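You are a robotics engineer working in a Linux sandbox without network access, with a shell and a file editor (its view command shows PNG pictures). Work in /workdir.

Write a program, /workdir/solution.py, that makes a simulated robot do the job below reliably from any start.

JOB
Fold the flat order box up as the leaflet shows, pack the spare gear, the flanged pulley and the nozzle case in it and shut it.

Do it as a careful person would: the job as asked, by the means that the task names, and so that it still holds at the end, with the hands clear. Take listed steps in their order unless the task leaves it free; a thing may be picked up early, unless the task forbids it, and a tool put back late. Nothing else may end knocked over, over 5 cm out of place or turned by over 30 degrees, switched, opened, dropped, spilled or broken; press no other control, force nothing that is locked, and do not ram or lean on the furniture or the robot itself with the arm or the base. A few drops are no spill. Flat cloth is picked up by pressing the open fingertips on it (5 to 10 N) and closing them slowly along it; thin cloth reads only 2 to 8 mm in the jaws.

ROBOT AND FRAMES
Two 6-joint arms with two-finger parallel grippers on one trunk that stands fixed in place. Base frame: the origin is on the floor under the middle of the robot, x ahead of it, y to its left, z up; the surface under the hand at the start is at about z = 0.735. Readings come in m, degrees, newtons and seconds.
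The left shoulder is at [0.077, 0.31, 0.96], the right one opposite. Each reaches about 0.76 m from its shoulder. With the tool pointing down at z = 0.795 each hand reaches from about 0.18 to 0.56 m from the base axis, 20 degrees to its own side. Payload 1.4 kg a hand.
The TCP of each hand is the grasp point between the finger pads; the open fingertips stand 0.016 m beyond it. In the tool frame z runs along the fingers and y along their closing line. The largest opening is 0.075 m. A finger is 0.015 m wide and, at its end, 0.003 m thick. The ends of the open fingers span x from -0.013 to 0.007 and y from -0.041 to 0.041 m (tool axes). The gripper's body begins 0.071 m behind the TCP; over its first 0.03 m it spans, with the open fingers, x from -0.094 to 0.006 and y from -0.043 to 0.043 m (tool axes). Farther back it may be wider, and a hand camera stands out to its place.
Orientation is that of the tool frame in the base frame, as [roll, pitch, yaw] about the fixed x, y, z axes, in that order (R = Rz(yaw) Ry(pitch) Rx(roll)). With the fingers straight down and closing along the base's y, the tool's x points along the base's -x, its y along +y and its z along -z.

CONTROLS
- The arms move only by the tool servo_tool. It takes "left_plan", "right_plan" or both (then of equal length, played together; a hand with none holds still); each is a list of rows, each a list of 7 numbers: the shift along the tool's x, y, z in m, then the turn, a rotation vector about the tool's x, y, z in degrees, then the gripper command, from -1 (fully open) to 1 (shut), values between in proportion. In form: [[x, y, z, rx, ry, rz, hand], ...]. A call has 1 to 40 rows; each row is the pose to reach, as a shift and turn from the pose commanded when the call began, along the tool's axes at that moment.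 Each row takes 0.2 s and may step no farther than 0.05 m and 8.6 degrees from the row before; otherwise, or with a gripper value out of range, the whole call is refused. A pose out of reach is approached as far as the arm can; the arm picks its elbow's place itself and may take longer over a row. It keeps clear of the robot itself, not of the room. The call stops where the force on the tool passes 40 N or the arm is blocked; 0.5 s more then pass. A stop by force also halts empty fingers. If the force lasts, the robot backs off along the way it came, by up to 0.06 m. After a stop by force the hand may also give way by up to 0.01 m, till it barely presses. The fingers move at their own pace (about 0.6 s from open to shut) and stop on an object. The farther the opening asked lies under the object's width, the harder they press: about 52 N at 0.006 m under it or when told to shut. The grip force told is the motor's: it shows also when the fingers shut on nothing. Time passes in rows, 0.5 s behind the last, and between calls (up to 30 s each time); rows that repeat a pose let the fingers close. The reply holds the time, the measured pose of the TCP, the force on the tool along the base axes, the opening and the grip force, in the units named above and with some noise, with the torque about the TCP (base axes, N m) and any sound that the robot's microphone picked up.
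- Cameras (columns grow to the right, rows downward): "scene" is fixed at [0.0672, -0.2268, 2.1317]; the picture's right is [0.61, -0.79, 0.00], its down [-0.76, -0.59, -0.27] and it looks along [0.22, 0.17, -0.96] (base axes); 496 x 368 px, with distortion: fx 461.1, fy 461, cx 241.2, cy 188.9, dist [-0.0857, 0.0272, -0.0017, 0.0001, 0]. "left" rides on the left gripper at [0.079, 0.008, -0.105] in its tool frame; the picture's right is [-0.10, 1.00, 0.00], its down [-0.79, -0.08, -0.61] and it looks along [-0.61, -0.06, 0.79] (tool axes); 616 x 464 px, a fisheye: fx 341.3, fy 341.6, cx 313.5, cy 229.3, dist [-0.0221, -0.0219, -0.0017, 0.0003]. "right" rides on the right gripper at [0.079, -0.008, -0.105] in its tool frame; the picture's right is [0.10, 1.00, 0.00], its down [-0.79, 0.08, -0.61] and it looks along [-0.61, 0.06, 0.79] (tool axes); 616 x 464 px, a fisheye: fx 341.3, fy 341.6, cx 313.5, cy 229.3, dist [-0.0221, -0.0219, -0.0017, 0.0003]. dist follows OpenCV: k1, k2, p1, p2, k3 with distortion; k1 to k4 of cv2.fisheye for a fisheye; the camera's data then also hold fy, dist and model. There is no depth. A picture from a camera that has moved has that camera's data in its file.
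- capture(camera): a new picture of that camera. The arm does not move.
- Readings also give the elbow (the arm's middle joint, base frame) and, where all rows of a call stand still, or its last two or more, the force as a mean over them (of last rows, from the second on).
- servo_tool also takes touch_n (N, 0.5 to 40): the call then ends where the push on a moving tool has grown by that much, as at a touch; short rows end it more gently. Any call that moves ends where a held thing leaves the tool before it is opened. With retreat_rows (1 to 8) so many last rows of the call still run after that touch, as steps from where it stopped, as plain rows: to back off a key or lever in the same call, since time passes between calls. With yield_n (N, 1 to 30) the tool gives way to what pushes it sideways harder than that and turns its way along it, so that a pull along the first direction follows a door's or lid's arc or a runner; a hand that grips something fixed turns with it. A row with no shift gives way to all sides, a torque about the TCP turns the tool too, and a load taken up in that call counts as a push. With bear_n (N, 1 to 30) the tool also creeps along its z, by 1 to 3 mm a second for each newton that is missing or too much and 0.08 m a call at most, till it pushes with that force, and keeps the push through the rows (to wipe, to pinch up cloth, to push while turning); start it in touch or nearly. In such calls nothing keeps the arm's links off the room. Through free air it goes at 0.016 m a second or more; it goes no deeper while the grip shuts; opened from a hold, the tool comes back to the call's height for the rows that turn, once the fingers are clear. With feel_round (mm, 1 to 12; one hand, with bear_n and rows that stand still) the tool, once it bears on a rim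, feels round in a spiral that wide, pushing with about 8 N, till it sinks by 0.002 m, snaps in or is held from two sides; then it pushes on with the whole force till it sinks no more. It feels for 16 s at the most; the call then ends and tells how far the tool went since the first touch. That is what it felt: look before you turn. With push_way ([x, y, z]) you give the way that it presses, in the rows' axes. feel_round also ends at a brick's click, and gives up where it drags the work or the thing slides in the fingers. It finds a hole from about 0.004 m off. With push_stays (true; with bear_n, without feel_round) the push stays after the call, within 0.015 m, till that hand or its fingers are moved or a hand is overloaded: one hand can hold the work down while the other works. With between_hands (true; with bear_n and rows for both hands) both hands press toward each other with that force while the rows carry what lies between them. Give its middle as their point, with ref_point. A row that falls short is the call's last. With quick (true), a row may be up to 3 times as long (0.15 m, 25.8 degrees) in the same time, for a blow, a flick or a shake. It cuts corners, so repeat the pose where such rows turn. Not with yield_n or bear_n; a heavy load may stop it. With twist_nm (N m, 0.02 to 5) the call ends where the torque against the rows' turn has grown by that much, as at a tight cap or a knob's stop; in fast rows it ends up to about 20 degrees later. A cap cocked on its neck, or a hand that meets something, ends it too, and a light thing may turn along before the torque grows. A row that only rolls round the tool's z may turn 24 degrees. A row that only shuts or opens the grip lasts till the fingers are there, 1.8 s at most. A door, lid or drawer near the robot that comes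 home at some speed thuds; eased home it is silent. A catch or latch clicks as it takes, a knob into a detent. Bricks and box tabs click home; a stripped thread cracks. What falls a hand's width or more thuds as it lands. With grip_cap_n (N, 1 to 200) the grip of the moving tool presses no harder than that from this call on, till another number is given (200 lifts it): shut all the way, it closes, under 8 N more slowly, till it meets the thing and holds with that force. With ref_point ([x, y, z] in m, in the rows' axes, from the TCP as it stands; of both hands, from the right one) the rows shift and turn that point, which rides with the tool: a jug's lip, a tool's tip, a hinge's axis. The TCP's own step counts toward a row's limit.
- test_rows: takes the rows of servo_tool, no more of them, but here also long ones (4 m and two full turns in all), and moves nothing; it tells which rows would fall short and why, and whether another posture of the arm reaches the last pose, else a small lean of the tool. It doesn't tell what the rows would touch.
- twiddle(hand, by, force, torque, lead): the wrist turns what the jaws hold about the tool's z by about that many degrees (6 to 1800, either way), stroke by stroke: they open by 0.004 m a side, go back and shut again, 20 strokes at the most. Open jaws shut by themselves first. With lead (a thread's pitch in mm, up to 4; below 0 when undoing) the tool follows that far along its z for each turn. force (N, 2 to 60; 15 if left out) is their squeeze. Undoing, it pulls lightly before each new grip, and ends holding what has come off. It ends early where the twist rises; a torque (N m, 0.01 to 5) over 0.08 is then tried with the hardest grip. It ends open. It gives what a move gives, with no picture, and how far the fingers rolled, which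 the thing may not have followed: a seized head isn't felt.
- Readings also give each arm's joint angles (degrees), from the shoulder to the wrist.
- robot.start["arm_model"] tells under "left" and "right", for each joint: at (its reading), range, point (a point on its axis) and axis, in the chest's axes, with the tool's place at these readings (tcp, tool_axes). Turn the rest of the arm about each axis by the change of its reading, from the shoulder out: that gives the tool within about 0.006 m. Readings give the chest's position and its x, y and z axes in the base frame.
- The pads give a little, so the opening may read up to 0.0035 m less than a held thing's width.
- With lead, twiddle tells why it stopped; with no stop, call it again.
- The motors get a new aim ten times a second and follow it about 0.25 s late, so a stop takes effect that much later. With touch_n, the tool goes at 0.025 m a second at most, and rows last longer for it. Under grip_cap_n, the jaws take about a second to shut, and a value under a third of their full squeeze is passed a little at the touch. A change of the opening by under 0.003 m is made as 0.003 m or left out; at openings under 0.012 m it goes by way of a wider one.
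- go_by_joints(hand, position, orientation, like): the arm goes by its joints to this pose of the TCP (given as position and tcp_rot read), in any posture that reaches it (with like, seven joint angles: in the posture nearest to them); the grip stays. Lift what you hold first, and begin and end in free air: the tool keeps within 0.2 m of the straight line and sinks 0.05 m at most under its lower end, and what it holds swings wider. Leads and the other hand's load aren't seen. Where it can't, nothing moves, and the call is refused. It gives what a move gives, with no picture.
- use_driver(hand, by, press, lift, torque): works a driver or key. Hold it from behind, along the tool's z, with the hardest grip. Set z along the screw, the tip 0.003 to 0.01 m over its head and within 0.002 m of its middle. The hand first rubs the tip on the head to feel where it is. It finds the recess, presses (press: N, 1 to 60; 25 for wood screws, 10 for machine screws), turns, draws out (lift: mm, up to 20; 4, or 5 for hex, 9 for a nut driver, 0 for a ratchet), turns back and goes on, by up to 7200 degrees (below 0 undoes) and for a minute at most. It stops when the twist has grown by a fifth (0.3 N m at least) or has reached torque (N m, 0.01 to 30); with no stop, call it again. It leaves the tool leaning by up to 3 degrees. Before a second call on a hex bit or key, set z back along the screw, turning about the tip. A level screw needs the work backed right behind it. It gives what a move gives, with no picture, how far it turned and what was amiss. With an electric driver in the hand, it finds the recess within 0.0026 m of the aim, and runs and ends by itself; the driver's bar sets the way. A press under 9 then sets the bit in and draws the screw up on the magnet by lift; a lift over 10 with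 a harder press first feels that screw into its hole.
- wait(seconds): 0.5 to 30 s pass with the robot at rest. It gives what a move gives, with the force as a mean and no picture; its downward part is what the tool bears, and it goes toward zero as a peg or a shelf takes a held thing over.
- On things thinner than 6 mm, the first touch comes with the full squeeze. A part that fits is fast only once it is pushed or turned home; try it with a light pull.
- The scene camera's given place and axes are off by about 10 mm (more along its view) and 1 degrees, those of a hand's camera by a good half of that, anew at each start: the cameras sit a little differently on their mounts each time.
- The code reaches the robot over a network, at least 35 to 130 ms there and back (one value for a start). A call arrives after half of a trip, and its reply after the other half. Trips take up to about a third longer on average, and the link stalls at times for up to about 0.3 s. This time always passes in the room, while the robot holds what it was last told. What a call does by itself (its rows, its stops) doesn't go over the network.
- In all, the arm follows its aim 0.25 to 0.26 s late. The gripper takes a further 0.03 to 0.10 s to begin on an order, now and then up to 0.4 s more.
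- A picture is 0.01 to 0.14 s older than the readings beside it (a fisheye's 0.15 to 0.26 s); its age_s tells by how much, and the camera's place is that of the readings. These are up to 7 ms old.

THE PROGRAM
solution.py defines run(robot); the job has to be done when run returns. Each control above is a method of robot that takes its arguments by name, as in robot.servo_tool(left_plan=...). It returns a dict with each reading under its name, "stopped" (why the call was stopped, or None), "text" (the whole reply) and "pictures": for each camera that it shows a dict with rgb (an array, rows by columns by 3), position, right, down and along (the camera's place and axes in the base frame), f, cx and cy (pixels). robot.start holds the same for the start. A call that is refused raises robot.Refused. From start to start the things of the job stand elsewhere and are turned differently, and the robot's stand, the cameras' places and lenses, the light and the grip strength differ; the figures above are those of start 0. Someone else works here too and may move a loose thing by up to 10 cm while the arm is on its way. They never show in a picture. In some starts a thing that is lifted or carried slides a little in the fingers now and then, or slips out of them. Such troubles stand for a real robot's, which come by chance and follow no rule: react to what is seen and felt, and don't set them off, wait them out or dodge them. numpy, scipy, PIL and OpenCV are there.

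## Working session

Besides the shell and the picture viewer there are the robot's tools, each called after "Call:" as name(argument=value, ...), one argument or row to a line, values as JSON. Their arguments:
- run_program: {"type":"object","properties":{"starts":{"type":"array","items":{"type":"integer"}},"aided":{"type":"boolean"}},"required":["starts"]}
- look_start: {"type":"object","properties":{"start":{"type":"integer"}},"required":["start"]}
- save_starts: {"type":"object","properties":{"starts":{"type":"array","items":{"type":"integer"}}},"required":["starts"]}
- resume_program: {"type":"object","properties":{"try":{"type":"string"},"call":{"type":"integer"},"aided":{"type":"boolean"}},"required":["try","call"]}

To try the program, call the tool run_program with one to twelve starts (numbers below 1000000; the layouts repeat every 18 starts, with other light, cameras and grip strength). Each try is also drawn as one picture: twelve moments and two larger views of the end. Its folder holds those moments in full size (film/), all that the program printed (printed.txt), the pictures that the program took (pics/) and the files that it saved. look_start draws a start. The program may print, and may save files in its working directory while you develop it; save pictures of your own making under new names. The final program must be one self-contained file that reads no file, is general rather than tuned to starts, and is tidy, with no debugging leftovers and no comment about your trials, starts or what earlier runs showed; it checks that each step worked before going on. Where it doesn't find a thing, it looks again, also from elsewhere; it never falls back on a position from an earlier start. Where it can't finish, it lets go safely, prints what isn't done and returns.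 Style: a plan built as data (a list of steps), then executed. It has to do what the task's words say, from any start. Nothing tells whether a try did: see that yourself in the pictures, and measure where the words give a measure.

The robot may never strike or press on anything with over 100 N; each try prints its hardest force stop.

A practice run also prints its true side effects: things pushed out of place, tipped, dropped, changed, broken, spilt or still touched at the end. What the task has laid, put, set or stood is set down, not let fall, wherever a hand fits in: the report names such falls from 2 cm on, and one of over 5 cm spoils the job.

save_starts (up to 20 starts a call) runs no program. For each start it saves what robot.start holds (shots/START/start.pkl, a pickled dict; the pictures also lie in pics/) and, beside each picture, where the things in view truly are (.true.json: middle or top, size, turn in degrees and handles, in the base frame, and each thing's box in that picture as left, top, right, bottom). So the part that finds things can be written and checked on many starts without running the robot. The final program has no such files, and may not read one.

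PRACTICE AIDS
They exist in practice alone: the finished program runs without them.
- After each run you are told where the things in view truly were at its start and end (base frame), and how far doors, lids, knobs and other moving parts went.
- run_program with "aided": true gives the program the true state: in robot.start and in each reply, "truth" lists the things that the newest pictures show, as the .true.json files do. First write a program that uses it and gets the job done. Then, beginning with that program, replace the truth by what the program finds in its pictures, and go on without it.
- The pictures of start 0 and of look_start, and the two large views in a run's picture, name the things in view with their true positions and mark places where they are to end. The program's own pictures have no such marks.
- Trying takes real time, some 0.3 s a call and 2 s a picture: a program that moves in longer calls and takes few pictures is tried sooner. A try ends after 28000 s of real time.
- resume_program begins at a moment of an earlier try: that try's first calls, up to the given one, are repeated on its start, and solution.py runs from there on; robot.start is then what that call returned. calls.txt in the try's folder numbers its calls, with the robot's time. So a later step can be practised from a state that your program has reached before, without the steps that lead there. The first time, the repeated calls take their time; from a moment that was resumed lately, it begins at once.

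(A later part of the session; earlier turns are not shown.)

```bash
cd /workdir; cat src/4_steps.py | head -300
```

```text
# ---------------------------------------------------------------- poses on the box

SLACK = [0, 0, 0]


def sole(rot):
    """How far the lowest corner of the shut fingertips lies under the point between them."""
    return -min((rot @ [x, y, 0])[2] for x in (-0.007, 0.005) for y in (-0.0025, 0.0025))


def touch_pose(box, spot, bearing, tilt, roll=0):
    """Fingertips set down on a spot (x, y, z in the box's frame)."""
    rot = attitude(box.yaw + bearing, tilt, roll)
    return Way(box.at(spot) + Z * sole(rot), rot)


def pinch_pose(box, panel, angle, along, out, lean, flip):
    """Fingers on both faces of a panel, pointing at its crease."""
    hinge, flat, normal, axis = box.hinge(panel, along)
    outward, normal = turn(axis, angle) @ flat, turn(axis, angle) @ normal
    return Way(hinge + outward * out * MM, frame(normal * flip, turn(normal, lean) @ -outward))


def front_pose(box, point, tilt, gap, lean, force=(0, 0), moment=0):
    """Fingers astride the front wall, the inner one at a point (mm inward of the front crease, and up)."""
    across, pointing = box.way(turn(X, tilt) @ Y), box.way(turn(X, tilt) @ -Z)
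    tip = box.at([0, point[0] + PANELS['front'][1][1], point[1]]) - across * gap * MM / 2
    return Way(tip, frame(-across, turn(across, lean) @ pointing), gap * MM, box.way(np.r_[0, force]),
               box.way(-X) * moment, pace=0.006)


def tipped(box, way, angle):
    """A pose that rides with the tray as it is tipped over its front edge."""
    tilt, edge = turn(box.way(X), angle), box.at([0, -78, 0])
    return way.but(tip=edge + tilt @ (way.tip - edge), rot=tilt @ way.rot)


def wall_pose(box, press=0):
    """Fingers pinching the finished front wall."""
    return front_pose(box, (8.5, 22), 0, 10, 30).but(width=None, force=-press * Z, pace=0.02)


def flap_pose(box, angles, along, lean, flip):
    back, lid, flap = angles
    return pinch_pose(box.bent({'back': back, 'lid': lid}), 'flap', flap, along, 20, lean, flip)


def between(first, last, count):
    return [np.add(first, np.subtract(last, first) * part) for part in np.arange(1, count + 1) / count]


# ---------------------------------------------------------------- holding and moving the box

def steady(job, hand, spot, bearing, tilt, roll=0, press=9):
    """Hold the box down with shut fingertips."""
    if job.holds.get(hand) == spot:
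        return
    job.release(hand)

    def pose():
        return touch_pose(job.box, spot, bearing, tilt, roll).but(width=0)

    job.near(hand, pose().up(0.015))
    job.move(hand, pose().but(pace=0.004), Way(force=-press * Z))
    job.holds[hand] = spot


def take_wall(job):
    """Hold the tray by its front wall with the left hand."""
    hand = job.left
    if job.holds.get(hand) != 'wall':
        job.release(hand)
        job.near(hand, wall_pose(job.box).back(0.045).but(width=0.04), height=TABLE + 0.085)
        job.move(hand, wall_pose(job.box).but(pace=0.01), Way(width=0, rows=4))
        job.holds[hand] = 'wall'
    if not 0.006 < hand.gap < 0.016:
        raise Trouble('the left hand does not hold the front wall')


def carry_tray(job, place):
    job.park(job.right)
    take_wall(job)
    box = job.box
    job.move(job.left, *[wall_pose(box.toward(place, part), 0.5).but(spin=5) for part in np.linspace(0, 1, 6)],
             wall_pose(box.toward(place), 8))
    job.expect(place=place, shift=5)


def carry_blank(job, place):
    """Pinch the raised right side and take the card to a place by it."""
    hand, panel = job.right, 'right side'
    job.park(job.left)
    job.release(hand)
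    start = job.box.angle[panel]
    slope = max(start, min(start + 22, 80))

    def pose(box, angle, along, lean, flip):
        return pinch_pose(box, panel, angle, along, 26, lean, flip).but(spin=4)

    def entry(along, lean, flip):
        way, under = pose(job.box, slope, along, lean, flip), 48 * polar(slope - job.box.angle[panel])[1] - 7
        return way.but(tip=way.tip - way.rot[:, 1] * flip * max(0, under) * MM, width=0.03, pace=0.008)

    last, *option = job.choose(
        hand, product((min(slope, start + 10), max(slope, 80)), (-40, 0, 40), range(-30, 31, 15), (1, -1)),
        lambda last, *o: [entry(*o).back(0.04)] + [pose(job.box.toward(place, part), slope + (last - slope) * part, *o)
                                                   for part in (0, 0.5, 1)],
        cost=lambda last, along, lean, flip: 0.2 * last + 0.1 * abs(along) + 0.1 * abs(lean), enough=15)
    job.near(hand, entry(*option).back(0.04), within=0.03)
    box = job.box
    job.move(hand, entry(*option).back(0.03), settle=1)
    job.move(hand, entry(*option), Way(width=0.008, rows=2), pose(box, slope, *option).but(width=0, rows=2), Way(rows=2))
    job.holds[hand] = 'side'
    if hand.gap < 0.0015:
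        raise Trouble('the right side is not in the fingers')
    job.move(hand, *[pose(box.toward(place, part), slope + (last - slope) * part, *option).but(force=-Z)
                     for part in np.linspace(0, 1, 6)], Way(force=SLACK), settle=2)
    job.expect({panel: (last, 6)}, place, shift=5)


def slide_blank(job, place):
    """Press the fingertips on the floor and draw the flat card over the table."""
    hand = job.right
    job.park(job.left)
    job.release(hand)

    def pose(box, x, y, bearing, tilt):
        return touch_pose(box, (x, y, CARD), bearing, tilt).but(width=0.05)

    option = job.choose(hand, product((0, 40), (0, 30), range(0, 360, 30), (0, 15, 30)),
                        lambda *o: [pose(job.box.toward(place, part), *o) for part in (0, 1)],
                        cost=lambda x, y, bearing, tilt: 0.05 * (x + y) + 0.1 * tilt)
    job.near(hand, pose(job.box, *option).up(0.03), within=0.03)
    start, end = pose(job.box, *option), pose(job.box.toward(place), *option)
    pull = unit(end.tip - start.tip) * 3.5
    job.move(hand, start.up(0.005).but(pace=0.01), start.but(pace=0.003), Way(force=-9 * Z), Way(force=pull - 9 * Z),
             end.but(pace=0.01), Way(force=-9 * Z))
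    job.move(hand, Way(force=SLACK), end.up(0.07))
    job.expect(place=place, shift=8)
    job.look(hand)


# ---------------------------------------------------------------- sides and ears

def rise(box, panel):
    return box.angle[panel] + (box.angle['inner'] if panel == 'top' else 0)


def prise(job, panel):
    """Start a panel off the table: one finger pins the card, the other grips the panel's edge, and the hand rocks."""
    hand, press, rock = job.right, 22, 33
    length, spots, inset = (53.2, (-18, 18), 2.5) if panel == 'top' else (48, (-45, 0, 45), 0)
    job.park(job.left)
    job.release(hand)
    start = np.radians(max(0, rise(job.box, panel)))
    behind = 69 - length * np.cos(start)

    def pose(angle, span, along, lean, flip, push=0, share=0, draw=0):
        hinge, flat, normal, axis = job.box.hinge(panel, along)
        across, up = turn(axis, angle) @ flat, turn(axis, angle) @ normal
        pin = hinge + (normal * CARD / 2 - flat * (behind - inset)) * MM
        return Way(pin + across * span / 2, frame(across * flip, turn(across, lean) @ -up),
                   force=-push * Z - draw * flat, moment=np.cross(across * span * (share - 0.5), -push * Z))

    def span_at(angle):
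        slope = np.arctan2(length * np.sin(start), behind + length * np.cos(start))
        sight = slope + np.radians(angle)
        return (behind * np.cos(sight) + np.sqrt(length ** 2 - (behind * np.sin(sight)) ** 2)) * np.cos(slope) * MM

    option = job.choose(hand, product(spots, (-15, -8, 0, 8, 15), (1, -1)),
                        lambda *o: [pose(angle, 0.07, *o) for angle in (0, rock)],
                        cost=lambda along, lean, flip: 0.4 * abs(lean), enough=25)
    job.near(hand, pose(-2.3, OPEN, *option).up(0.015 + length * MM * np.sin(start)).but(width=OPEN))
    down = pose(-2.3, OPEN, *option)
    job.move(hand, down.up(0.005).but(pace=0.006), settle=2)
    job.move(hand, down.but(pace=0.003), pose(-2.3, OPEN, *option, 5, 0.5), pose(-2.3, OPEN, *option, press, 0.4))
    job.move(hand, Way(width=0.05), pose(-2.3, 0.068, *option, press, 0.4).but(rows=3), grip_cap_n=10)
    lead = hand.gap - span_at(0) - 0.005
    job.move(hand, *[pose(angle, span_at(angle), *option, press - 7 * max(0, 1.5 * angle / rock - 0.5), draw=4)
                     .but(width=span_at(angle) + lead, spin=9) for angle in np.linspace(0, rock, 9)])
    job.move(hand, Way(width=OPEN, force=SLACK),
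             Way(hand.tip + Z * 0.05 + job.box.hinge(panel)[1] * 0.005, pose(10, 0.07, *option).rot), grip_cap_n=200)
    job.expect({'top': (8, 6), 'inner': (7, 4)} if panel == 'top' else {panel: (20 + 0.6 * np.degrees(start), 12)})
    job.look(hand)


def fold_side(job, panel):
    """Push a side up and far over with the shut fingers, and press it there until the crease has set."""
    hand = job.right
    steady(job, job.left, (5, -105, CARD), 95, 48, -90, press=15)
    job.release(hand)

    def pose(angle, along, tilt, lean, flip, start, press=0, clear=0):
        hinge, flat, normal, axis = job.box.hinge(panel, along)
        tilt, out = tilt * np.clip((110 - angle) / 40, 0, 1), 39 if angle < 80 else 42
        outward, inner = turn(axis, angle) @ flat, turn(axis, angle) @ normal
        across, up = turn(axis, tilt) @ flat, turn(axis, tilt) @ normal
        if angle >= 90 + tilt:
            lever, tip = out, outward * out - inner * (2.5 + 1.5 * polar(angle)[1])
        else:
            lever, tip = 48, outward * 48 - inner * 1.5 + across * 3.5 - up * (48 - out)
        push = turn(axis, max(angle + 90, min(150, angle + 125))) @ flat
        moment = 0.14 * np.clip((angle - start) / (15 + 0.6 * start), 0, 1)
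        return Way(hinge + (tip + across * clear) * MM, frame(across * flip, turn(across, lean) @ -up), 0,
                   push * moment / (lever * MM * (push @ inner)) + press * (turn(axis, 258) @ flat), pace=0.008)

    start = job.box.angle[panel]
    option = job.choose(hand, product((-20, 0, 20), (-10, 0, 10), (-15, 0, 15), (1, -1)),
                        lambda *o: [pose(angle, *o, start, clear=8) for angle in (start, 90, 145)],
                        cost=lambda along, tilt, lean, flip: 0.2 * abs(tilt + 10) + 0.1 * abs(lean) + 0.05 * abs(along))
    job.near(hand, pose(start, *option, start, clear=10).up(0.03))
    start = job.box.angle[panel]
    job.move(hand, pose(start, *option, start, clear=8), settle=1)
    job.move(hand, *[pose(angle, *option, start) for angle in np.linspace(start, 138, 10)],
             pose(142, *option, start, press=7).but(rows=2))
    before, downward = hand.pose()[0], turn(job.box.hinge(panel)[3], 145) @ Z
    for _ in range(10):
        job.move(hand, pose(150, *option, start, press=21).but(rows=3))
        if (hand.pose()[0] - before) @ downward > 0.005:
            break
    job.move(hand, *[pose(angle, *option, start).but(force=SLACK, pace=0.012) for angle in (138, 120, 100, 80)],
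             pose(75, *option, start).up(0.06).but(force=SLACK, pace=0.02))
    side = panel.split()[0]
    job.expect({panel: (87, 8), side + ' front ear': (-18, 16), side + ' back ear': (-18, 16)})
    job.look(hand)


def fold_ear(job, panel, lean, flip, farthest, hold):
    """Pinch an ear from above and roll it round its crease."""
    hand, side = job.right, PANELS[panel][0]
    steady(job, job.left, *hold)
    job.release(hand)

    def pose(angle):
        box = job.box.bent({side: 91})
        axis = box.hinge(panel)[3]
        upward = np.sign(axis[2])
        way = pinch_pose(box, panel, angle, 6 * upward, 45, 0, flip)
        closing = way.rot[:, 1]
        return way.but(rot=frame(closing, turn(closing * flip, lean) @ (-axis * upward)), spin=8)

    def entry():
        start = max(-4, job.box.angle[panel])
        return start, pose(start).but(width=min(OPEN, 0.036 + 0.002 * (start - job.box.angle[panel])), pace=0.01)

    job.near(hand, entry()[1].up(0.04))
    start, way = entry()
    job.move(hand, way.up(0.03), way, Way(width=0, rows=5))
    job.move(hand, *[pose(angle) for angle in np.linspace(start, farthest, 12)])
    job.move(hand, *[pose(angle) for angle in np.linspace(farthest, 96, 6)], Way(width=0.02, rows=3),
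             pose(96).up(0.055))
    job.expect({panel: (84, 10)})
    job.look(hand)


# ---------------------------------------------------------------- the double front wall

FRONT_MOMENT, TOP_MOMENT = 0.19, 0.125


def strip_point(front, curl, out):
    """A point on the outside of the inner wall, seen along the creases, in mm from the front crease."""
    top = front + min(90, max(0.7 * curl, curl - 13))
    return ([0, CARD / 2] + 48 * polar(180 - front) + 7 * polar(180 - top) + out * polar(180 - front - curl)
            + CARD / 2 * polar(270 - front - curl))


def moment_of(lever, force):
    return (lever[1] * force[0] - lever[0] * force[1]) * MM


def pin_floor(job):
    job.release(job.left)
    steady(job, job.right, (0, 38, CARD), -102, 35, press=18)


def curl_front(job):
    """Push the inner wall up by its edge, so that it stays standing."""
    hand = job.left
    pin_floor(job)

    def path():
        def edge(curl, depth, push, tilt=20, clear=0):
            point = strip_point(0, curl, 46.2) + depth * polar(tilt - 90) - [3.3 + clear, 0]
            return front_pose(job.box, point, tilt, 0, 12, (push, 0))

        start = rise(job.box, 'top')
        rising = [edge(start, 4.5, 0, clear=8), edge(start, 4.5, 1.5)]
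        rising += [edge(*row) for row in ((22, 4.5, 4.5), (35, 5, 6), (50, 6, 6), (62, 8, 5.5, 14)) if row[0] > start]
        return rising + [front_pose(job.box, (y, z), 5, 0, 12, force) for y, z, force in (
            (-58, 36, (5, -1.5)), (-46, 34, (5, -1)), (-34, 32, (4.5, -1)), (-24, 30, (4, -1.5)),
            (-45, 32, (1.5, 0)), (-65, 32, (0, 0)), (-80, 32, (0, 0)))]

    job.near(hand, path()[0].up(0.025))
    ways = path()
    job.move(hand, ways[0].up(0.01), settle=2)
    job.move(hand, ways[0].but(pace=0.004), settle=1)
    job.move(hand, *ways[1:], Way(ways[-1].tip + Z * 0.06 - job.box.way(Y) * 0.02))
```

```bash
cd /workdir; cat src/4_steps.py | tail -n +301
```

```text
    job.expect({'top': (58, 12), 'inner': (3, 3), 'front': (1, 4)})
    job.look(hand)


def lift_front(job):
    """Pinch the standing inner wall and draw the front wall up by it."""
    hand = job.left
    pin_floor(job)

    def path():
        start, ways = rise(job.box, 'top'), []
        for front, slope, share in ((0, start, 0), (15, start + 12, 1), (30, 82, 1), (45, 89, 1), (60, 93, 1),
                                    (78, 95, 1), (55, 92, 0.4), (38, 90, 0)):
            point = strip_point(front, slope - front, 26) - CARD / 2 * polar(270 - slope)
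            spring = TOP_MOMENT * (slope - front - start) / 67
            force = polar(90 - front) * (FRONT_MOMENT * share - spring) / 0.048
            ways.append(front_pose(job.box, point, 90 - slope, 0, 20, force,
                                   spring - moment_of(point - 48 * polar(180 - front), force)))
        return ways

    job.near(hand, path()[0].back(0.04).but(width=0.03))
    ways = path()
    job.move(hand, ways[0].but(width=0.03, pace=0.008), Way(width=0, rows=4))
    job.move(hand, *ways[1:])
    job.move(hand, Way(width=0.04, force=SLACK, rows=3), hand.way().up(0.06))
    job.expect({'front': (36, 10), 'top': (58, 10), 'inner': (3, 3)})
    job.look(hand)


def roll_front(job):
    """Stand the front wall up and roll the inner wall over the ears with one finger, then squeeze the two together."""
    hand, out = job.left, 38
    pin_floor(job)

    def path():
        front, curl, ways = job.box.angle['front'], rise(job.box, 'top'), []
        for now, bent in (front - 3, curl - 8), (front + 11, curl + 10), (62, 70), (72, 82), (82, 90):
            point = strip_point(now, bent, out) - [1.25 * (1 + polar(now + bent)[1]), 0]
            levers = point - [0, CARD / 2] - 51 * polar(177 - now), point
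            force = np.linalg.solve([[moment_of(lever, axis) for axis in np.eye(2)] for lever in levers],
                                    [0.14 * np.clip((bent - curl) / 45, 0, 1), FRONT_MOMENT * max(0, now - front) / 55])
            ways.append(front_pose(job.box, point, 0, 48, 20, force))
        for slope, push in (5, 5), (15, 8), (30, 9), (45, 7), (60, 5), (75, 3), (84, 1):
            point = [7, 49.5] + out * polar(-slope) + CARD / 2 * polar(90 - slope)
            ways.append(front_pose(job.box, point, 0, point[0] + CARD / 2, 20, (2, -push)))
        return ways

    job.near(hand, path()[0].up(0.04))
    ways, bias = path(), np.zeros(3)
    job.move(hand, ways[0].but(pace=0.015), settle=1)
    for index, way in enumerate(ways[1:]):
        job.move(hand, way.but(tip=way.tip + bias))
        bias = np.clip(bias + 0.5 * (way.tip - hand.pose()[0]), -0.01, 0.01) * (1 if index < 3 else Z)
    for cap in 25, 12, 6:
        job.move(hand, Way(width=0, force=-2 * Z, rows=5), grip_cap_n=cap)
    job.move(hand, Way(width=0.03, force=SLACK, rows=3), hand.way().up(0.08), grip_cap_n=200)
    job.expect({'front': (89, 8), 'top': (82, 5), 'inner': (95, 12), 'right side': (89, 2), 'left side': (89, 2),
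                'right front ear': (90, 2), 'left front ear': (90, 2)})
    job.look(hand)


def seat_tabs(job):
    """Press on the top of the front wall until its tabs click into the floor."""
    hand = job.left
    job.park(job.right)
    job.release(hand)

    def pose(*option):
        return touch_pose(job.box, (0, -72, 52), *option).but(width=0)

    option = job.choose(hand, product((0, 180), (0, 10, 20), (-90, 90)), lambda *o: [pose(*o)],
                        cost=lambda bearing, tilt, roll: 0.3 * tilt)
    job.near(hand, pose(*option).up(0.02))
    job.move(hand, pose(*option).up(0.008), settle=2)
    job.move(hand, pose(*option).but(pace=0.004), Way(force=-15 * Z, rows=5), Way(force=-25 * Z, rows=4), Way(rows=2))
    job.move(hand, Way(force=SLACK), pose(*option).up(0.04))
    if job.clicks >= 2:
        job.expect({'front': (89.5, 0.5), 'top': (90, 0.5), 'inner': (89, 0.5)})


# ---------------------------------------------------------------- the lid

def lid_angles(box):
    return np.array([box.angle[name] for name in ('back', 'lid', 'flap')])


def behind_lid(box, way):
    """A pose drawn back so far that the hand can come down to it behind the standing lid."""
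    rear = box.local(box.corners())[:, 1].max() - box.local(way.tip)[1]
    return way.but(tip=way.tip + box.way(Y) * max(0.075, rear * MM + 0.03 + way.width / 2) + Z * 0.04)


def raise_lid(job):
    """Tip the tray to get the lid off the table, pinch the flap and set the creases of the back wall and the lid."""
    left, right, tip = job.left, job.right, 32
    path = ((92, 4, -6), (0, -1.5, 2)), ((23, 74, -14), (0, -1, -6)), ((45, 36, 0), SLACK)
    job.park(right)
    take_wall(job)
    box = job.box
    option = job.choose(right, product((0, 25, 50), (-45, -30, -15, 0), (1, -1)),
                        lambda *o: [tipped(box, flap_pose(box, (0, 0, 15), *o), tip).back(0.04)]
                        + [flap_pose(box, angles, *o) for angles, _ in path],
                        cost=lambda along, lean, flip: 0.1 * abs(lean))
    entry = tipped(box, flap_pose(box, (0, 0, 12), *option), tip - 2).but(width=0.07, pace=0.01)
    job.travel(right, entry.back(0.045), TABLE + 0.085)
    job.move(left, tipped(box, wall_pose(box), tip).but(spin=4), settle=1)
    job.move(right, entry, Way(width=0, rows=4))
    parts = np.linspace(0, 1, 8)
    job.both([tipped(box, wall_pose(box, 5 * part ** 2), tip * (1 - part)) for part in parts],
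             [tipped(box, flap_pose(box, (45 * part, 0, 12 * (1 - part)), *option), (tip - 2) * (1 - part))
              .but(spin=9, pace=0.04) for part in parts])
    now = (45, 0, 0)
    for angles, force in path:
        job.move(right, *[flap_pose(box, step, *option).but(force=push) for step, push in
                          zip(between(now, angles, 5), between(right.force[:3], box.way(force), 5))])
        now = angles
    job.move(right, Way(width=0.04, rows=3), right.way().up(0.05))
    job.expect({'back': (32, 8), 'lid': (35, 8), 'flap': (0, 5)})
    job.view(right, 'lid')


def set_back(job):
    """Push the back wall upright from behind, so that it stays standing steeper."""
    hand = job.right
    take_wall(job)

    def pose(back, lid, tilt, press=0):
        box = job.box.bent({'back': back, 'lid': lid})
        return Way(box.at([0, 133, -1], 'lid'), attitude(box.yaw - 90, tilt, 90), 0,
                   box.way(np.r_[0, polar(back + 100)]) * press, pace=0.006)

    job.near(hand, behind_lid(job.box, pose(*lid_angles(job.box)[:2], 58)), within=0.02)
    behind, (back, lid, _) = job.box.way(Y), lid_angles(job.box)
    ways = [pose(back + (92 - back) * part, lid + 8 * part, 58 - 8 * part, 5 * part) for part in np.linspace(0, 1, 6)]
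    job.move(hand, Way(ways[0].tip + behind * 0.012), settle=1)
    job.both([Way(rows=4), Way(force=behind * 4 - 8 * Z, rows=8)], ways + [Way(rows=6)])
    job.both([Way(force=-8 * Z, rows=4)], [way.but(force=SLACK, pace=0.012) for way in ways[:1:-1]]
             + [behind_lid(job.box, ways[0]).but(pace=0.02)])
    job.expect({'back': (50, 8), 'lid': (lid + 3, 6), 'right back ear': (86, 2), 'left back ear': (86, 2)})
    job.look(hand)


def fold_wing(job, panel):
    """Pinch a wing of the standing lid from above and roll it round its crease."""
    hand = job.right
    take_wall(job)

    def pose(angle, lean, flip):
        axis = job.box.hinge(panel)[3]
        upward = np.sign(axis @ job.box.way(Y, 'lid'))
        way = pinch_pose(job.box, panel, angle, 34 * upward, 28, 0, flip)
        closing = way.rot[:, 1]
        return way.but(rot=frame(closing, turn(closing * flip, lean * upward) @ (-axis * upward)), spin=8)

    start = job.box.angle[panel]
    option = job.choose(hand, product((0, 8, 15), (1, -1)),
                        lambda *o: [pose(start, *o).back(0.06)] + [pose(angle, *o) for angle in (start, 80, 158)],
                        cost=lambda lean, flip: -0.2 * lean, enough=15)
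    job.near(hand, pose(start, *option).back(0.045).but(width=0.06), within=0.02)
    start = job.box.angle[panel]
    job.move(hand, pose(start, *option).but(pace=0.01), Way(width=0, rows=4))
    job.move(hand, *[pose(angle, *option) for angle in np.linspace(start, 158, 13)])
    job.move(hand, *[pose(angle, *option) for angle in np.linspace(158, 93, 6)], Way(width=0.015, rows=3),
             pose(93, *option).up(0.055))
    job.expect({panel: (78, 12)}, loosen={'back': 3, 'lid': 3})
    job.look(hand)


def nip_wing(job, panel):
    """Push a wing flat against the lid and nip the two together, so that it stays folded past square."""
    hand = job.right
    take_wall(job)

    def path():
        hinge, flat, normal, _ = job.box.hinge(panel)
        up = job.box.way(Y, 'lid')
        return [Way(hinge + (up * 35 + flat * (out + 5.5) + normal * (high - gap / 2)) * MM,
                    frame(np.cross(up, flat), -up), gap * MM, -push * flat, pace=0.006, rows=2)
                for out, high, gap, push in ((20, 29, 46, 0), (4, 29, 46, 0.5), (-8, 28, 46, 1.7), (-22, 26, 44, 2.6),
                                             (-24, 24, 25, 2.6), (-24, 14, 15, 1.5), (-24, 3, 0, 0))]

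    job.near(hand, path()[0].back(0.045), within=0.02)
    ways = path()
    job.move(hand, ways[0].but(pace=0.01), *ways[1:], Way(rows=6))
    job.move(hand, *[way.but(force=SLACK, pace=0.008) for way in ways[-2::-1]], Way(ways[0].tip + Z * 0.055))
    job.expect({panel: (93, 8)}, loosen={'back': 4, 'lid': 4})
    job.look(hand)


def fold_flap(job):
    """Pinch the flap and bend it over while the lid leans back."""
    hand, path = job.right, (((23, 19, 116), 2.5), ((35, 33, 54), 0))
    take_wall(job)

    def entry(*option):
        return flap_pose(job.box, lid_angles(job.box), *option).but(width=0.06, pace=0.01)

    option = job.choose(hand, product((-25, 0), (-55, -45, -30), (1, -1)),
                        lambda *o: [entry(*o).back(0.04), flap_pose(job.box, path[0][0], *o),
                                    flap_pose(job.box, path[1][0], *o).back(0.04)],
                        cost=lambda along, lean, flip: 0.1 * abs(lean) + 0.05 * abs(along), enough=15)
    job.near(hand, entry(*option).but(tip=entry(*option).tip + job.box.way(Y, 'flap') * 0.04), within=0.02)
    box, now = job.box, lid_angles(job.box)
    job.move(hand, entry(*option), Way(width=0, rows=4))
    for angles, pull in path:
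        job.move(hand, *[flap_pose(box, step, *option).but(force=force) for step, force in zip(
            between(now, angles, 7), between(hand.force[:3], box.way(np.r_[0, polar(42)]) * pull, 7))])
        now = angles
    job.move(hand, Way(width=0.05, rows=4), hand.way().back(0.05), hand.way().back(0.06).up(0.04))
    job.expect({'flap': (54, 10), 'back': (31, 5), 'lid': (34, 6)})
    job.look(hand)


def shut_lid(job):
    """The right hand lowers the lid and braces the back wall while the left tucks the flap in."""
    left, right, span = job.left, job.right, 0.07

    def lid_pose(back, lid, press=0, brace=0):
        box = job.box.bent({'back': back, 'lid': lid})
        tilt = np.interp(back + lid, (100, 150, 160, 180), (50, 43, 38, 33))
        across, pointing = box.way(turn(X, -tilt) @ Y), box.way(turn(X, -tilt) @ -Z)
        return Way(box.at([0, 179.5, 0], 'lid') + across * (span / 2 + 0.001), frame(-across, pointing), span,
                   box.way(Z, 'lid') * press - box.way(Y) * brace, pace=0.006)

    def nudge_pose(y, z, push=0):
        return Way(job.box.at([0, y, z]), attitude(job.box.yaw + 90, 55), 0.04, job.box.way(Y) * push)

    def tuck_pose(angles, out, push=0, clear=0):
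        _, y, z = job.box.local(job.box.bent(angles).at([0, 266.3 + out, 0], 'flap'))
        aside, under = (1.5, 13) if out > 39 else (4, 5.5)
        return nudge_pose(y - aside - clear, max(57, z - under), push).but(pace=0.005, rows=2)

    job.release(left)
    job.near(left, nudge_pose(-105, 45), height=TABLE + 0.085)
    job.move(left, nudge_pose(-95, 32), nudge_pose(-81, 32).but(pace=0.005))
    job.near(right, behind_lid(job.box, lid_pose(*lid_angles(job.box)[:2])), height=TABLE + 0.15, within=0.02)
    behind, (back, lid, flap) = job.box.way(Y), lid_angles(job.box)
    job.move(right, Way(lid_pose(back, lid).tip + behind * 0.015), settle=1)
    job.move(right, *[lid_pose(back + (89 - back) * part, lid + (59 - lid) * part ** 2, 2.7 * part)
                      for part in np.linspace(0, 1, 5)])
    job.move(left, nudge_pose(-125, 40), nudge_pose(-140, 80))
    job.expect({'back': (87, 3), 'lid': (66, 6)}, shift=4)
    job.look(left)
    job.move(left, tuck_pose({}, 39.2, clear=12).but(pace=0.015), settle=1)
    for angle, push in (flap + 10, 1.5), (90, 3), (115, 3.5), (135, 5), (105, 1), (65, 0):
        job.both([tuck_pose({'flap': angle}, 39.2, push)], [lid_pose(89, 59, 3 + push / 2, push).but(rows=2)])
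    job.move(left, tuck_pose({'flap': 65}, 39.2, clear=15), tuck_pose({'flap': 68}, 24, clear=25).but(pace=0.015))
    job.expect({'flap': (72, 8)}, loosen={'back': 2, 'lid': 4})
    job.look(left)
    job.move(left, tuck_pose({}, 24, clear=8), settle=1)
    for angle, push in (90, 2), (110, 3.5):
        job.both([tuck_pose({'flap': angle}, 24, push)], [lid_pose(89, 60, 3, push).but(rows=2)])
    for lid, angle, press in (70, 110, 4), (76, 106, 5), (79, 104, 5.5):
        job.both([tuck_pose({'back': 89, 'lid': lid, 'flap': angle}, 23, 3)], [lid_pose(89, lid, press, 3).but(rows=3)])
    job.both([nudge_pose(-90, 62).but(pace=0.008)], [lid_pose(89, 80, 5).but(rows=3)])
    job.move(right, lid_pose(89, 83, 5).but(pace=0.003), Way(rows=2))
    job.both([nudge_pose(-130, 100)], [Way(force=SLACK), right.way().back(0.07)])
    job.expect({'back': (87, 3), 'lid': (90, 8), 'flap': (88, 8), 'right back ear': (89, 2), 'left back ear': (89, 2)})
    job.look(right)
```

```bash
cd /workdir; cat src/5_plan.py; cat src/z_dev.py; cat b.py; cat dev/trk.py; cat /tmp/t3.py; cat dev/load.py
```

```text
# ---------------------------------------------------------------- packing

def grasp_pose(centre, base, across, tilt):
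    """Fingers round a part that lies at the height base, closing along the heading across."""
    rot = attitude(across - 90, tilt)
    return Way(np.r_[centre[:2], base + 0.009] + rot[:, 2] * (0.007 - sole(rot)) / -rot[2, 2], rot)


def pack(job, name, spot):
    """Pick a part up with the left hand and set it down on a spot of the box's floor."""
    hand, size, height = job.left, PARTS[name][0], TABLE + 0.085
    job.park(job.right)
    job.release(hand)
    centre, base, yaw = job.find(name)

    def goal(across, tilt):
        return grasp_pose(job.box.at([*spot, 0]), TABLE + CARD * MM, across, tilt)

    radial = heading(centre - hand.arm.points[0])
    grips = (yaw, yaw + 180) if size > 0.05 else (radial + 70, radial + 90, radial + 110)
    turns = (0, 180) if size > 0.05 else (-180, -200, -160)
    grip, tilt, turned = job.choose(
        hand, product(grips, range(0, 35, 5), turns),
        lambda grip, tilt, turned: [way.up(lift) for lift in (0, 0.08) for way in
                                    (grasp_pose(centre, base, grip, tilt), goal(job.box.yaw + turned, tilt))],
        cost=lambda grip, tilt, turned: 0.1 * tilt + 0.05 * abs(turned % 180 - 90 * (turned % 180 > 0)), enough=12)
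    job.travel(hand, grasp_pose(centre, base, grip, tilt).back(0.04).but(width=OPEN), height, settle=1)
    centre, base, yaw = job.find(name, near=True)
    job.move(hand, grasp_pose(centre, base, grip, tilt).but(pace=0.008), Way(width=0, rows=4))
    down = goal(job.box.yaw + turned, tilt)
    job.travel(hand, down.back(0.025), height, settle=2)
    job.move(hand, down.but(pace=0.006), Way(force=-3 * Z, rows=2), Way(width=size + 0.012, force=SLACK, rows=3))
    job.move(hand, down.back(0.03), down.back(0.03).up(0.05).but(width=OPEN))
    job.look(hand)
    job.find(name, near=True)


# ---------------------------------------------------------------- the robot at work

PARKS = {'left': Way(np.array([0.33, 0.28, 0.92]), attitude(-5, 5), OPEN),
         'right': Way(np.array([0.27, -0.44, 0.95]), attitude(-30), OPEN)}
PARTS = {'spare gear': (0.043,), 'flanged pulley': (0.044,), 'nozzle case': (0.06,)}


class Job(Rig):
    """The arms, what they hold and what is known."""

    def __init__(self, robot):
        super().__init__(robot)
        self.belief, self.holds, self.parts = Belief(), {}, {}

    @property
    def box(self):
        return Box(self.belief.mean[BOX])

    def other(self, hand):
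        return self.left if hand is self.right else self.right

    def expect(self, angles=(), place=None, shift=2.5, loosen=()):
        """Note what a step should have brought about: {crease: (angle, spread)}, and the box's new place."""
        for name, (angle, spread) in dict(angles).items():
            self.belief.reset([ANGLE[name]], angle, spread)
        for name, spread in dict(loosen).items():
            self.belief.loosen(ANGLE[name], spread)
        if place is not None:
            self.belief.mean[BOX][:3] += self.box.offset(place)
        self.belief.loosen(BOX.start + np.arange(3), shift * np.array([1, 1, 0.5]))

    def choose(self, hand, options, poses, cost=lambda *option: 0, enough=20):
        """The option whose poses leave the arm the most room."""
        others = self.other(hand).arm.hull(self.other(hand).q)
        rooms = {option: min(enough, *(hand.arm.ease(way.tip, way.rot, others) for way in poses(*option)))
                 for option in options}
        option = max(rooms, key=lambda option: rooms[option] + 3 * min(0, rooms[option] - 8) - cost(*option))
        room = rooms[option]
        self.chosen = room, option
        return option

    def near(self, hand, way, height=None, within=0.012):
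        """Go to a pose near the work and look from there."""
        before = self.box
        self.holds.pop(hand, None)
        self.travel(hand, way, height or before.top() + 0.035)
        self.look(hand)
        if np.linalg.norm(self.box.local(before.at([90, 75, 0])) - [90, 75, 0]) * MM > within:
            raise Trouble('the box has moved')

    def view(self, hand, panel):
        self.look(hand)

    def release(self, hand):
        """Take a hand off what it holds."""
        held = self.holds.pop(hand, 'park')
        if held in ('wall', 'side'):
            self.move(hand, Way(width=0.036, force=SLACK, rows=4), hand.way().back(0.06))
        elif held != 'park':
            self.move(hand, Way(force=SLACK), hand.way().up(0.05))
        if held == 'side':
            angle = self.box.angle['right side']
            self.expect({'right side': (angle if angle > 82 else 0.3 * angle + 21, 10)}, shift=4)
            self.look(hand)
        elif held != 'park':
            self.expect()

    def park(self, hand):
        if self.holds.get(hand) != 'park':
            self.release(hand)
            self.travel(hand, PARKS[hand.name], TABLE + 0.1 if hand is self.left else self.box.top() + 0.035)
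            self.holds[hand] = 'park'

    def bring(self, place):
        """See to it that the box lies at a place."""
        for _ in range(4):
            if np.all(np.abs(self.box.offset(place)) < [12, 12, 6]):
                return
            if self.box.angle['front'] > 80:
                carry_tray(self, place)
            elif self.box.angle['right side'] > 25:
                carry_blank(self, place)
            else:
                slide_blank(self, place)
        raise Trouble('the box does not come to its place')


# ---------------------------------------------------------------- the plan

@dataclass
class Step:
    name: str
    place: tuple
    action: object
    args: tuple
    done: object
    tries: int = 3


def reaches(panel, angle):
    return lambda job: rise(job.box, panel) >= angle


def packed(name):
    return lambda job: name in job.parts and np.all(np.abs(job.box.local(job.parts[name][0])[:2]) < [70, 55])


NEAR, ASKEW, SQUARE, WINGS, FACING = (462, -180), (440, -185, 140), (400, -156, 195), (450, -120, 133), (395, -100, 174)
HOLD_LEFT, HOLD_RIGHT = ((-60, -160, CARD), 50, 45), ((68, -160, CARD), 75, 48, 45)

PLAN = [
    Step('start the right side', NEAR, prise, ('right side',), reaches('right side', 29), 5),
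    Step('start the left side', ASKEW, prise, ('left side',), reaches('left side', 29), 5),
    Step('fold the left side up', SQUARE, fold_side, ('left side',), reaches('left side', 84)),
    Step('fold the right side up', SQUARE, fold_side, ('right side',), reaches('right side', 84)),
    Step('fold the right front ear in', SQUARE, fold_ear, ('right front ear', 0, -1, 158, HOLD_LEFT),
         reaches('right front ear', 77)),
    Step('fold the right back ear in', SQUARE, fold_ear, ('right back ear', 0, 1, 160, HOLD_LEFT),
         reaches('right back ear', 81)),
    Step('fold the left back ear in', SQUARE, fold_ear, ('left back ear', -5, 1, 156, HOLD_LEFT),
         reaches('left back ear', 81)),
    Step('fold the left front ear in', SQUARE, fold_ear, ('left front ear', -7, -1, 152, HOLD_RIGHT),
         reaches('left front ear', 75)),
    Step('start the inner wall', SQUARE, prise, ('top',), reaches('top', 9)),
    Step('curl the inner wall up', SQUARE, curl_front, (), reaches('top', 48)),
    Step('lift the front wall', SQUARE, lift_front, (), reaches('front', 27)),
    Step('roll the front wall over the ears', SQUARE, roll_front, (), reaches('top', 160)),
    Step('press the tabs home', SQUARE, seat_tabs, (), lambda job: job.clicks >= 2),
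    Step('raise the back wall and the lid', SQUARE, raise_lid, (),
         lambda job: lid_angles(job.box)[:2].sum() > 50),
    Step('fold the right wing in', WINGS, fold_wing, ('right wing',), reaches('right wing', 62)),
    Step('fold the left wing in', WINGS, fold_wing, ('left wing',), reaches('left wing', 62)),
    Step('set the left wing', WINGS, nip_wing, ('left wing',), reaches('left wing', 88)),
    Step('set the right wing', WINGS, nip_wing, ('right wing',), reaches('right wing', 88)),
    Step('fold the flap', FACING, fold_flap, (), reaches('flap', 44)),
    Step('pack the spare gear', FACING, pack, ('spare gear', (42, 27)), packed('spare gear')),
    Step('pack the flanged pulley', FACING, pack, ('flanged pulley', (-42, 27)), packed('flanged pulley')),
    Step('pack the nozzle case', FACING, pack, ('nozzle case', (0, -24)), packed('nozzle case')),
    Step('stand the back wall up', FACING, set_back, (), reaches('back', 42)),
    Step('shut the lid', FACING, shut_lid, (), lambda job: lid_angles(job.box)[:2].sum() > 174),
]


def perform(job, step):
    for _ in range(step.tries):
        if step.done(job):
            return True
        job.bring(step.place)
        step.action(job, *step.args)
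    return step.done(job)


def work(job, plan):
    for index, step in enumerate(plan):
        if not perform(job, step):
            return plan[index:]
    job.park(job.left)
    job.park(job.right)
    return []


# ================================================================ development harness
import pickle,time,traceback
np.set_printoptions(precision=1,suppress=True,linewidth=200)
NAMES={'front':'front wall','top':'wall top','inner':'inner wall','back':'back wall','flap':'lid flap','right wing':'right lid wing','left wing':'left lid wing'}
AB=dict(zip(CREASES,'f t i b l fl rs rfe rbe rw ls lfe lbe lw'.split()))
def truth_state(T):
    n=lambda k:'flat order box '+NAMES.get(k,k); b=T['flat order box']
    return np.r_[np.array(b['centre'][:2])*1e3,b['yaw']%360,[T[n(k)]['now'] if n(k) in T else 0 for k in CREASES]]
def fresh_truth(T,seen):
    t=truth_state(T); ok=np.r_[['flat order box' in seen]*3,['flat order box '+NAMES.get(k,k) in seen for k in CREASES]]
    P=[(k,m,np.array(T['flat order box '+NAMES.get(k,k)]['centre'])) for k,m in(('lid',(0,195.4,1.5)),('flap',(0,285.9,1.5)),('right wing',(106.3,195.3,1.5)),('left wing',(-106.3,195.3,1.5))) if 'flat order box '+NAMES.get(k,k) in seen]
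    if P and max(p[2][2] for p in P)>0.75:
        from scipy.optimize import least_squares
        t0=t.copy(); t0[6]=t[6] if ok[6] else min(t[6],33) if t[7]<60 else 88
        def res(x):
            u=t.copy(); u[6:8]=x; b=Box(u); return np.r_[np.concatenate([(b.at(m,k)-c)*1e3 for k,m,c in P]),(x-t0[6:8])*np.where(ok[6:8],0.5,0.1)]
        t[6:8]=least_squares(res,t0[6:8]).x; ok[6]=ok[7]=True
    return t,ok
I=lambda v:','.join('%d'%round(x) for x in v)
OPT=dict(cheat=False,dry=False,cal=None,resume=None,verbose=False,stop=None)
class Count:
    def __init__(s,r): s.r=r; s.n=0; s.start=r.start; s.Refused=r.Refused
    def __getattr__(s,k):
        def f(**a): s.n+=1; return getattr(s.r,k)(**a)
        return f
Base=Job
class Dev(Base):
    def __init__(s,robot):
        s.T={}; s.seen=[]; s.looks=[]; s.index=0; s.shown=None
        if not OPT['resume']: Base.__init__(s,robot); s.note(robot.start); return
        d,H,bel,holds,robot.n=pickle.loads(OPT['resume']); s.__dict__.update(d); s.robot=robot; s.reply=robot.start; s.hands={}; s.looks=[]
        for h in HANDS:
            x=s.hands[h]=Hand.__new__(Hand); x.__dict__.update(H[h][0]); x.arm=Arm.__new__(Arm); x.arm.__dict__.update(H[h][1])
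        s.left,s.right=s.hands['left'],s.hands['right']; s.belief=Belief(); s.belief.__dict__.update(bel); s.holds={s.hands[h]:v for h,v in holds.items()}
        s.take(robot.wait(seconds=0.5))
        if OPT['cheat']: s.note(robot.capture(camera='scene')); s.cheat()
    def mark(s,name):
        d={k:v for k,v in s.__dict__.items() if k not in('robot','hands','left','right','belief','holds','reply','looks','last')}
        H={h:({k:v for k,v in x.__dict__.items() if k!='arm'},x.arm.__dict__) for h,x in s.hands.items()}
        pickle.dump((d,H,s.belief.__dict__,{h.name:v for h,v in s.holds.items()},s.robot.n),open('ck_%s.pkl'%name,'wb'))
    def note(s,r):
        t=r.get('truth')
        if t:
            if isinstance(t,dict): t=t.get('things',t)
            s.seen=[x['name'] for x in t]
            for x in t: s.T[x['name']]=x
    def take(s,r):
        Base.take(s,r); s.note(r)
        odd=[l for l in r['text'].split('\n') if not l.startswith(('left_','right_','chest','time','left joints','right joints','stops so far'))]
        if odd: say('   !!',' | '.join(odd)[:200])
    def changes(s):
        if 'flat order box' not in s.T: return ''
        t=truth_state(s.T); old=s.shown if s.shown is not None else t*0; out=''
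        if np.abs(t-old)[:3].max()>1.5: out+='@%s '%I(t[:3]); old[:3]=t[:3]
        for i,k in enumerate(CREASES):
            if abs(t[3+i]-old[3+i])>1.5: out+='%s=%.0f '%(AB[k],t[3+i]); old[3+i]=t[3+i]
        s.shown=old; tl=s.T['flat order box']['tilt']
        return out+('t%d'%tl if tl>1 else '')
    def send(s,plans,**kw):
        try: Base.send(s,plans,**kw)
        finally:
            if OPT['verbose']:
                for h in plans:
                    t=h.pose()[0]; b=s.box; say('    ',h.name[0],I(b.local(t)),'e',I(b.rot.T@(h.tip-t)*1e3),'F',I(b.rot.T@h.push()),'w%.0f'%(h.gap*1e3),s.changes())
    def choose(s,hand,*a,**k):
        o=Base.choose(s,hand,*a,**k); (OPT['dry'] or OPT['verbose'] or s.chosen[0]<3) and say('   #',hand.name,'%.0f'%s.chosen[0],I(o)); return o
    def cheat(s):
        if OPT['dry']: return
        t,ok=fresh_truth(s.T,s.seen); s.belief.mean[BOX]=np.where(ok,t,s.belief.mean[BOX])
    def look(s,hand,*a,**k):
        if not OPT['cheat']: return Base.look(s,hand,*a,**k)
        s.note(s.robot.capture(camera=hand.name)); n=s.robot.n; seen=s.seen
        if s.index>=13: s.note(s.robot.capture(camera='scene')); s.seen=list(set(seen+s.seen))
        s.record(hand); s.looks[-1]['n']=n; s.cheat(); OPT['dry'] or say('  look',hand.name[0],s.changes(),I(lid_angles(s.box)) if s.index>12 else '')
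    def record(s,hand):
        s.looks.append(dict(hand=hand.name,step=s.index,q={h:x.q for h,x in s.hands.items()},force={h:x.force for h,x in s.hands.items()},gap={h:x.gap for h,x in s.hands.items()},mean=s.belief.mean.copy(),cov=s.belief.cov.copy(),T=dict(s.T),seen=s.seen,n=s.robot.n))
        if OPT['cheat']: s.belief.cov[BOX]*=0.1; s.belief.cov[:,BOX]*=0.1
    def find(s,name,near=False):
        if OPT['dry'] and near and name in s.parts and s.left.tip[1]<0: s.T[name]['centre']=[*s.left.tip[:2]+[0.01,-0.01],0.747]; s.T[name]['centre'][:2]=s.box.origin[:2]
        if near: s.look(s.left)
        t=s.T[name]; s.parts[name]=r=np.array(t['centre']),t['centre'][2]-0.008,t['yaw']; return r
LOG=open('log.txt','w')
def say(*a): print(*a,file=LOG,flush=True)
plain=perform
def perform(job,step):
    job.index=PLAN.index(step); job.mark('%02d'%job.index); say('%02d %s (call %d, %ds)'%(job.index,step.name,job.robot.n,job.reply['time']),job.changes())
    if job.index==OPT['stop']: raise Trouble('stop')
    return plain(job,step)
def run(robot):
    job=Dev(Count(robot))
    try:
        if OPT['cheat'] and not OPT['resume']:
            job.belief.mean[BOX]=truth_state(job.T)
            key=min(OPT['cal'],key=lambda k:np.linalg.norm(np.subtract(k,robot.start['right_position'])))
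            for h in HANDS: job.belief.mean[ARM[h]]=OPT['cal'][key][h]; job.hands[h].learn(np.array(OPT['cal'][key][h]))
        say('LEFT',[s.name for s in work(job,PLAN[job.index:])][:1],job.changes())
    except Exception as e:
        say('TROUBLE',e if isinstance(e,Trouble) else ' '.join(l.strip() for l in traceback.format_exc().split('\n') if l.strip(' ~^'))[-420:],job.changes()); OPT['dry'] or robot.capture(camera='scene')
    pickle.dump(job.looks,open('looks.pkl','wb'))
# b.py [key=value ...] [resume=RUN:START:STEP] : build solution.py for development; "final" builds the plain program
import sys,glob,pickle
src=''.join(open(f).read() for f in sorted(glob.glob('/workdir/src/[0-9]_*.py')))
if sys.argv[1:]!=['final']:
    src+=open('/workdir/src/z_dev.py').read(); o={}
    for a in sys.argv[1:]:
        k,v=a.split('=',1)
        if k=='resume':
            r,s,m=v.split(':'); f=glob.glob('/workdir/runs/%03d_start%s/ck_%s.pkl'%(int(r),s or '*',m))[0]; o[k]=open(f,'rb').read(); print(f.split('/')[-2],'call',pickle.loads(o[k])[-1])
        elif k=='extra': src+=open(v).read()
        else: o[k]=eval(v)
    if o.get('cheat'):
        o['cal']={tuple(map(float,pickle.load(open('/workdir/shots/%d/start.pkl'%s,'rb'))['right_position'])):{h:[round(float(x),3) for x in e] for h,e in pickle.load(open('/workdir/dev/cal_%d.pkl'%s,'rb')).items()} for s in(3,7,12)}
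    src+='OPT.update(%r)\n'%o
open('/workdir/solution.py','w').write(src)
# offline tracker harness
exec(open('/workdir/dev/load.py').read())
import json,sys,time,types
_z=open('/workdir/src/z_dev.py').read(); exec(_z[_z.index('NAMES='):_z.index('OPT=')])
def picture(f):
    p=json.load(open(f[:-4]+'.json')); p=dict(p); p['rgb']=cv2.imread(f)[...,::-1].copy()
    p.setdefault('fy',p['f']); return p
_S={}
def arms(S):
    if S not in _S: _S[S]=start_of(S)
    return {h:Arm(_S[S],h) for h in HANDS}
def looks(run):
    d=glob.glob('/workdir/runs/%03d_*'%run)[0]; S=int(d.split('start')[-1]); L=pickle.load(open(d+'/looks.pkl','rb'))
    F=[x for x in sorted(glob.glob(d+'/pics/*.png')) if '/000_' not in x and 'scene' not in x][-len(L):]
    for l,f in zip(L,F): l['file']=f; l['S']=S; assert l['hand'] in f; l['name']='%d/%s'%(run,f.split('/')[-1][:5])
    return L
def view_of(l,mean=None,A=None):
    A=A or arms(l['S']); mean=l['mean'] if mean is None else mean; H={}
    for h in HANDS: A[h].errors=mean[ARM[h]]; H[h]=types.SimpleNamespace(name=h,arm=A[h],q=l['q'][h],force=l['force'][h],gap=l['gap'][h])
    return View(picture(l['file']),H[l['hand']],H['left' if l['hand']=='right' else 'right'])
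def overlay(v,state,text='',k=1,raw=False):
    im=(255*np.clip(v.picture['rgb'][...,::-1]/np.percentile(v.picture['rgb'][v.free],75)*0.6,0,1)**0.8).astype(np.uint8); im[~v.free]=im[~v.free]*0.6+[60,0,0]
    im=cv2.resize(im,None,fx=k,fy=k,interpolation=cv2.INTER_CUBIC); e=v.edges(state)
    if e is not None and not raw:
        c,al,ac,st,pan,_=(x[v.keep] for x in v.debug); sl,no,m,g,_=e; tot=(np.exp(g-0.5*(m/no[:,None])**2)/(2.5*no[:,None])).sum(1)+0.3
        for c,a,s,t in zip(c,al,st,tot):
            P=lambda x:np.int32(((x+.5)*k-.5)*16).tolist()
            cv2.line(im,P(c-a*.6),P(c+a*.6),((255,255,0) if s else (0,255,0)) if t>1 else (0,0,255),1,cv2.LINE_AA,4)
    im=im[::-1,::-1].copy(); cv2.putText(im,text,(5,im.shape[0]-8),0,0.6,(0,255,255),2); return im
def montage(ims,cols=3,name='m0.png'):
    while len(ims)%cols: ims.append(ims[0]*0)
    m=np.vstack([np.hstack(ims[i:i+cols]) for i in range(0,len(ims),cols)]); s=min(1,1850/m.shape[1],1400/m.shape[0])
    cv2.imwrite('/workdir/'+name,cv2.resize(m,None,fx=s,fy=s,interpolation=cv2.INTER_AREA))
def cal_belief(l):
    b=Belief(); b.mean=l['mean'].copy(); b.cov=l['cov'].copy(); n=2*len(ERROR_MEAN); b.cov[:n]=0; b.cov[:,:n]=0
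    sp=ERROR_SPREAD*0.15; sp[PLAY]=ERROR_SPREAD[PLAY]; b.cov[:n,:n]=np.diag(np.r_[sp,sp]**2); return b
def report(l,fit,pre=''):
    t,ok=fresh_truth(l['T'],l['seen']); d=fit.belief.mean[BOX]-t; d[2]=wrap(d[2]); sp=fit.belief.spread(BOX)
    bad=' '.join('%s%+.0f(%.0f)'%(AB[k],d[3+i],sp[3+i]) for i,k in enumerate(CREASES) if ok[3+i] and abs(d[3+i])>2.5)
    return '%s%s s%d n%d %.2f %4.0f | %s %s'%(pre,l['name'],l['step'],fit.lines,fit.share,fit.score,'%.0f %.0f %.1f'%tuple(d[:3]),bad)
exec(open('/workdir/dev/trk.py').read())
print(len(EDGE_KIND),np.bincount(EDGE_KIND))
L=looks(68); ims=[]
for i in (0,8,20,27,36,45):
    l=L[i]; b=cal_belief(l); t,ok=fresh_truth(l['T'],l['seen']); b.reset(BOX,np.where(ok,t,l['mean'][BOX]),[2,2,0.7]+[2]*14)
    t0=time.time(); v=view_of(l); t1=time.time(); f=fit_box(v,b,b.mean); print(report(l,f),'%.2f %.2f'%(t1-t0,time.time()-t1)); ims.append(overlay(v,f.belief.mean,l['name']))
montage(ims)
import glob,pickle,numpy as np
exec(''.join(open(f).read() for f in sorted(glob.glob('/workdir/src/[0-9]_*.py'))))
np.set_printoptions(precision=1,suppress=True,linewidth=200)
def start_of(s): return pickle.load(open('/workdir/shots/%d/start.pkl'%s,'rb'))
def box_at(place,**ang):
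    st=dict(zip(CREASES,[0]*14)); st.update({k.replace('_',' '):v for k,v in ang.items()}); return Box([*place,*st.values()])
TRAY=dict(front=89.5,top=90,inner=89,right_side=89,left_side=89,right_front_ear=90,left_front_ear=90,right_back_ear=84,left_back_ear=84)
```

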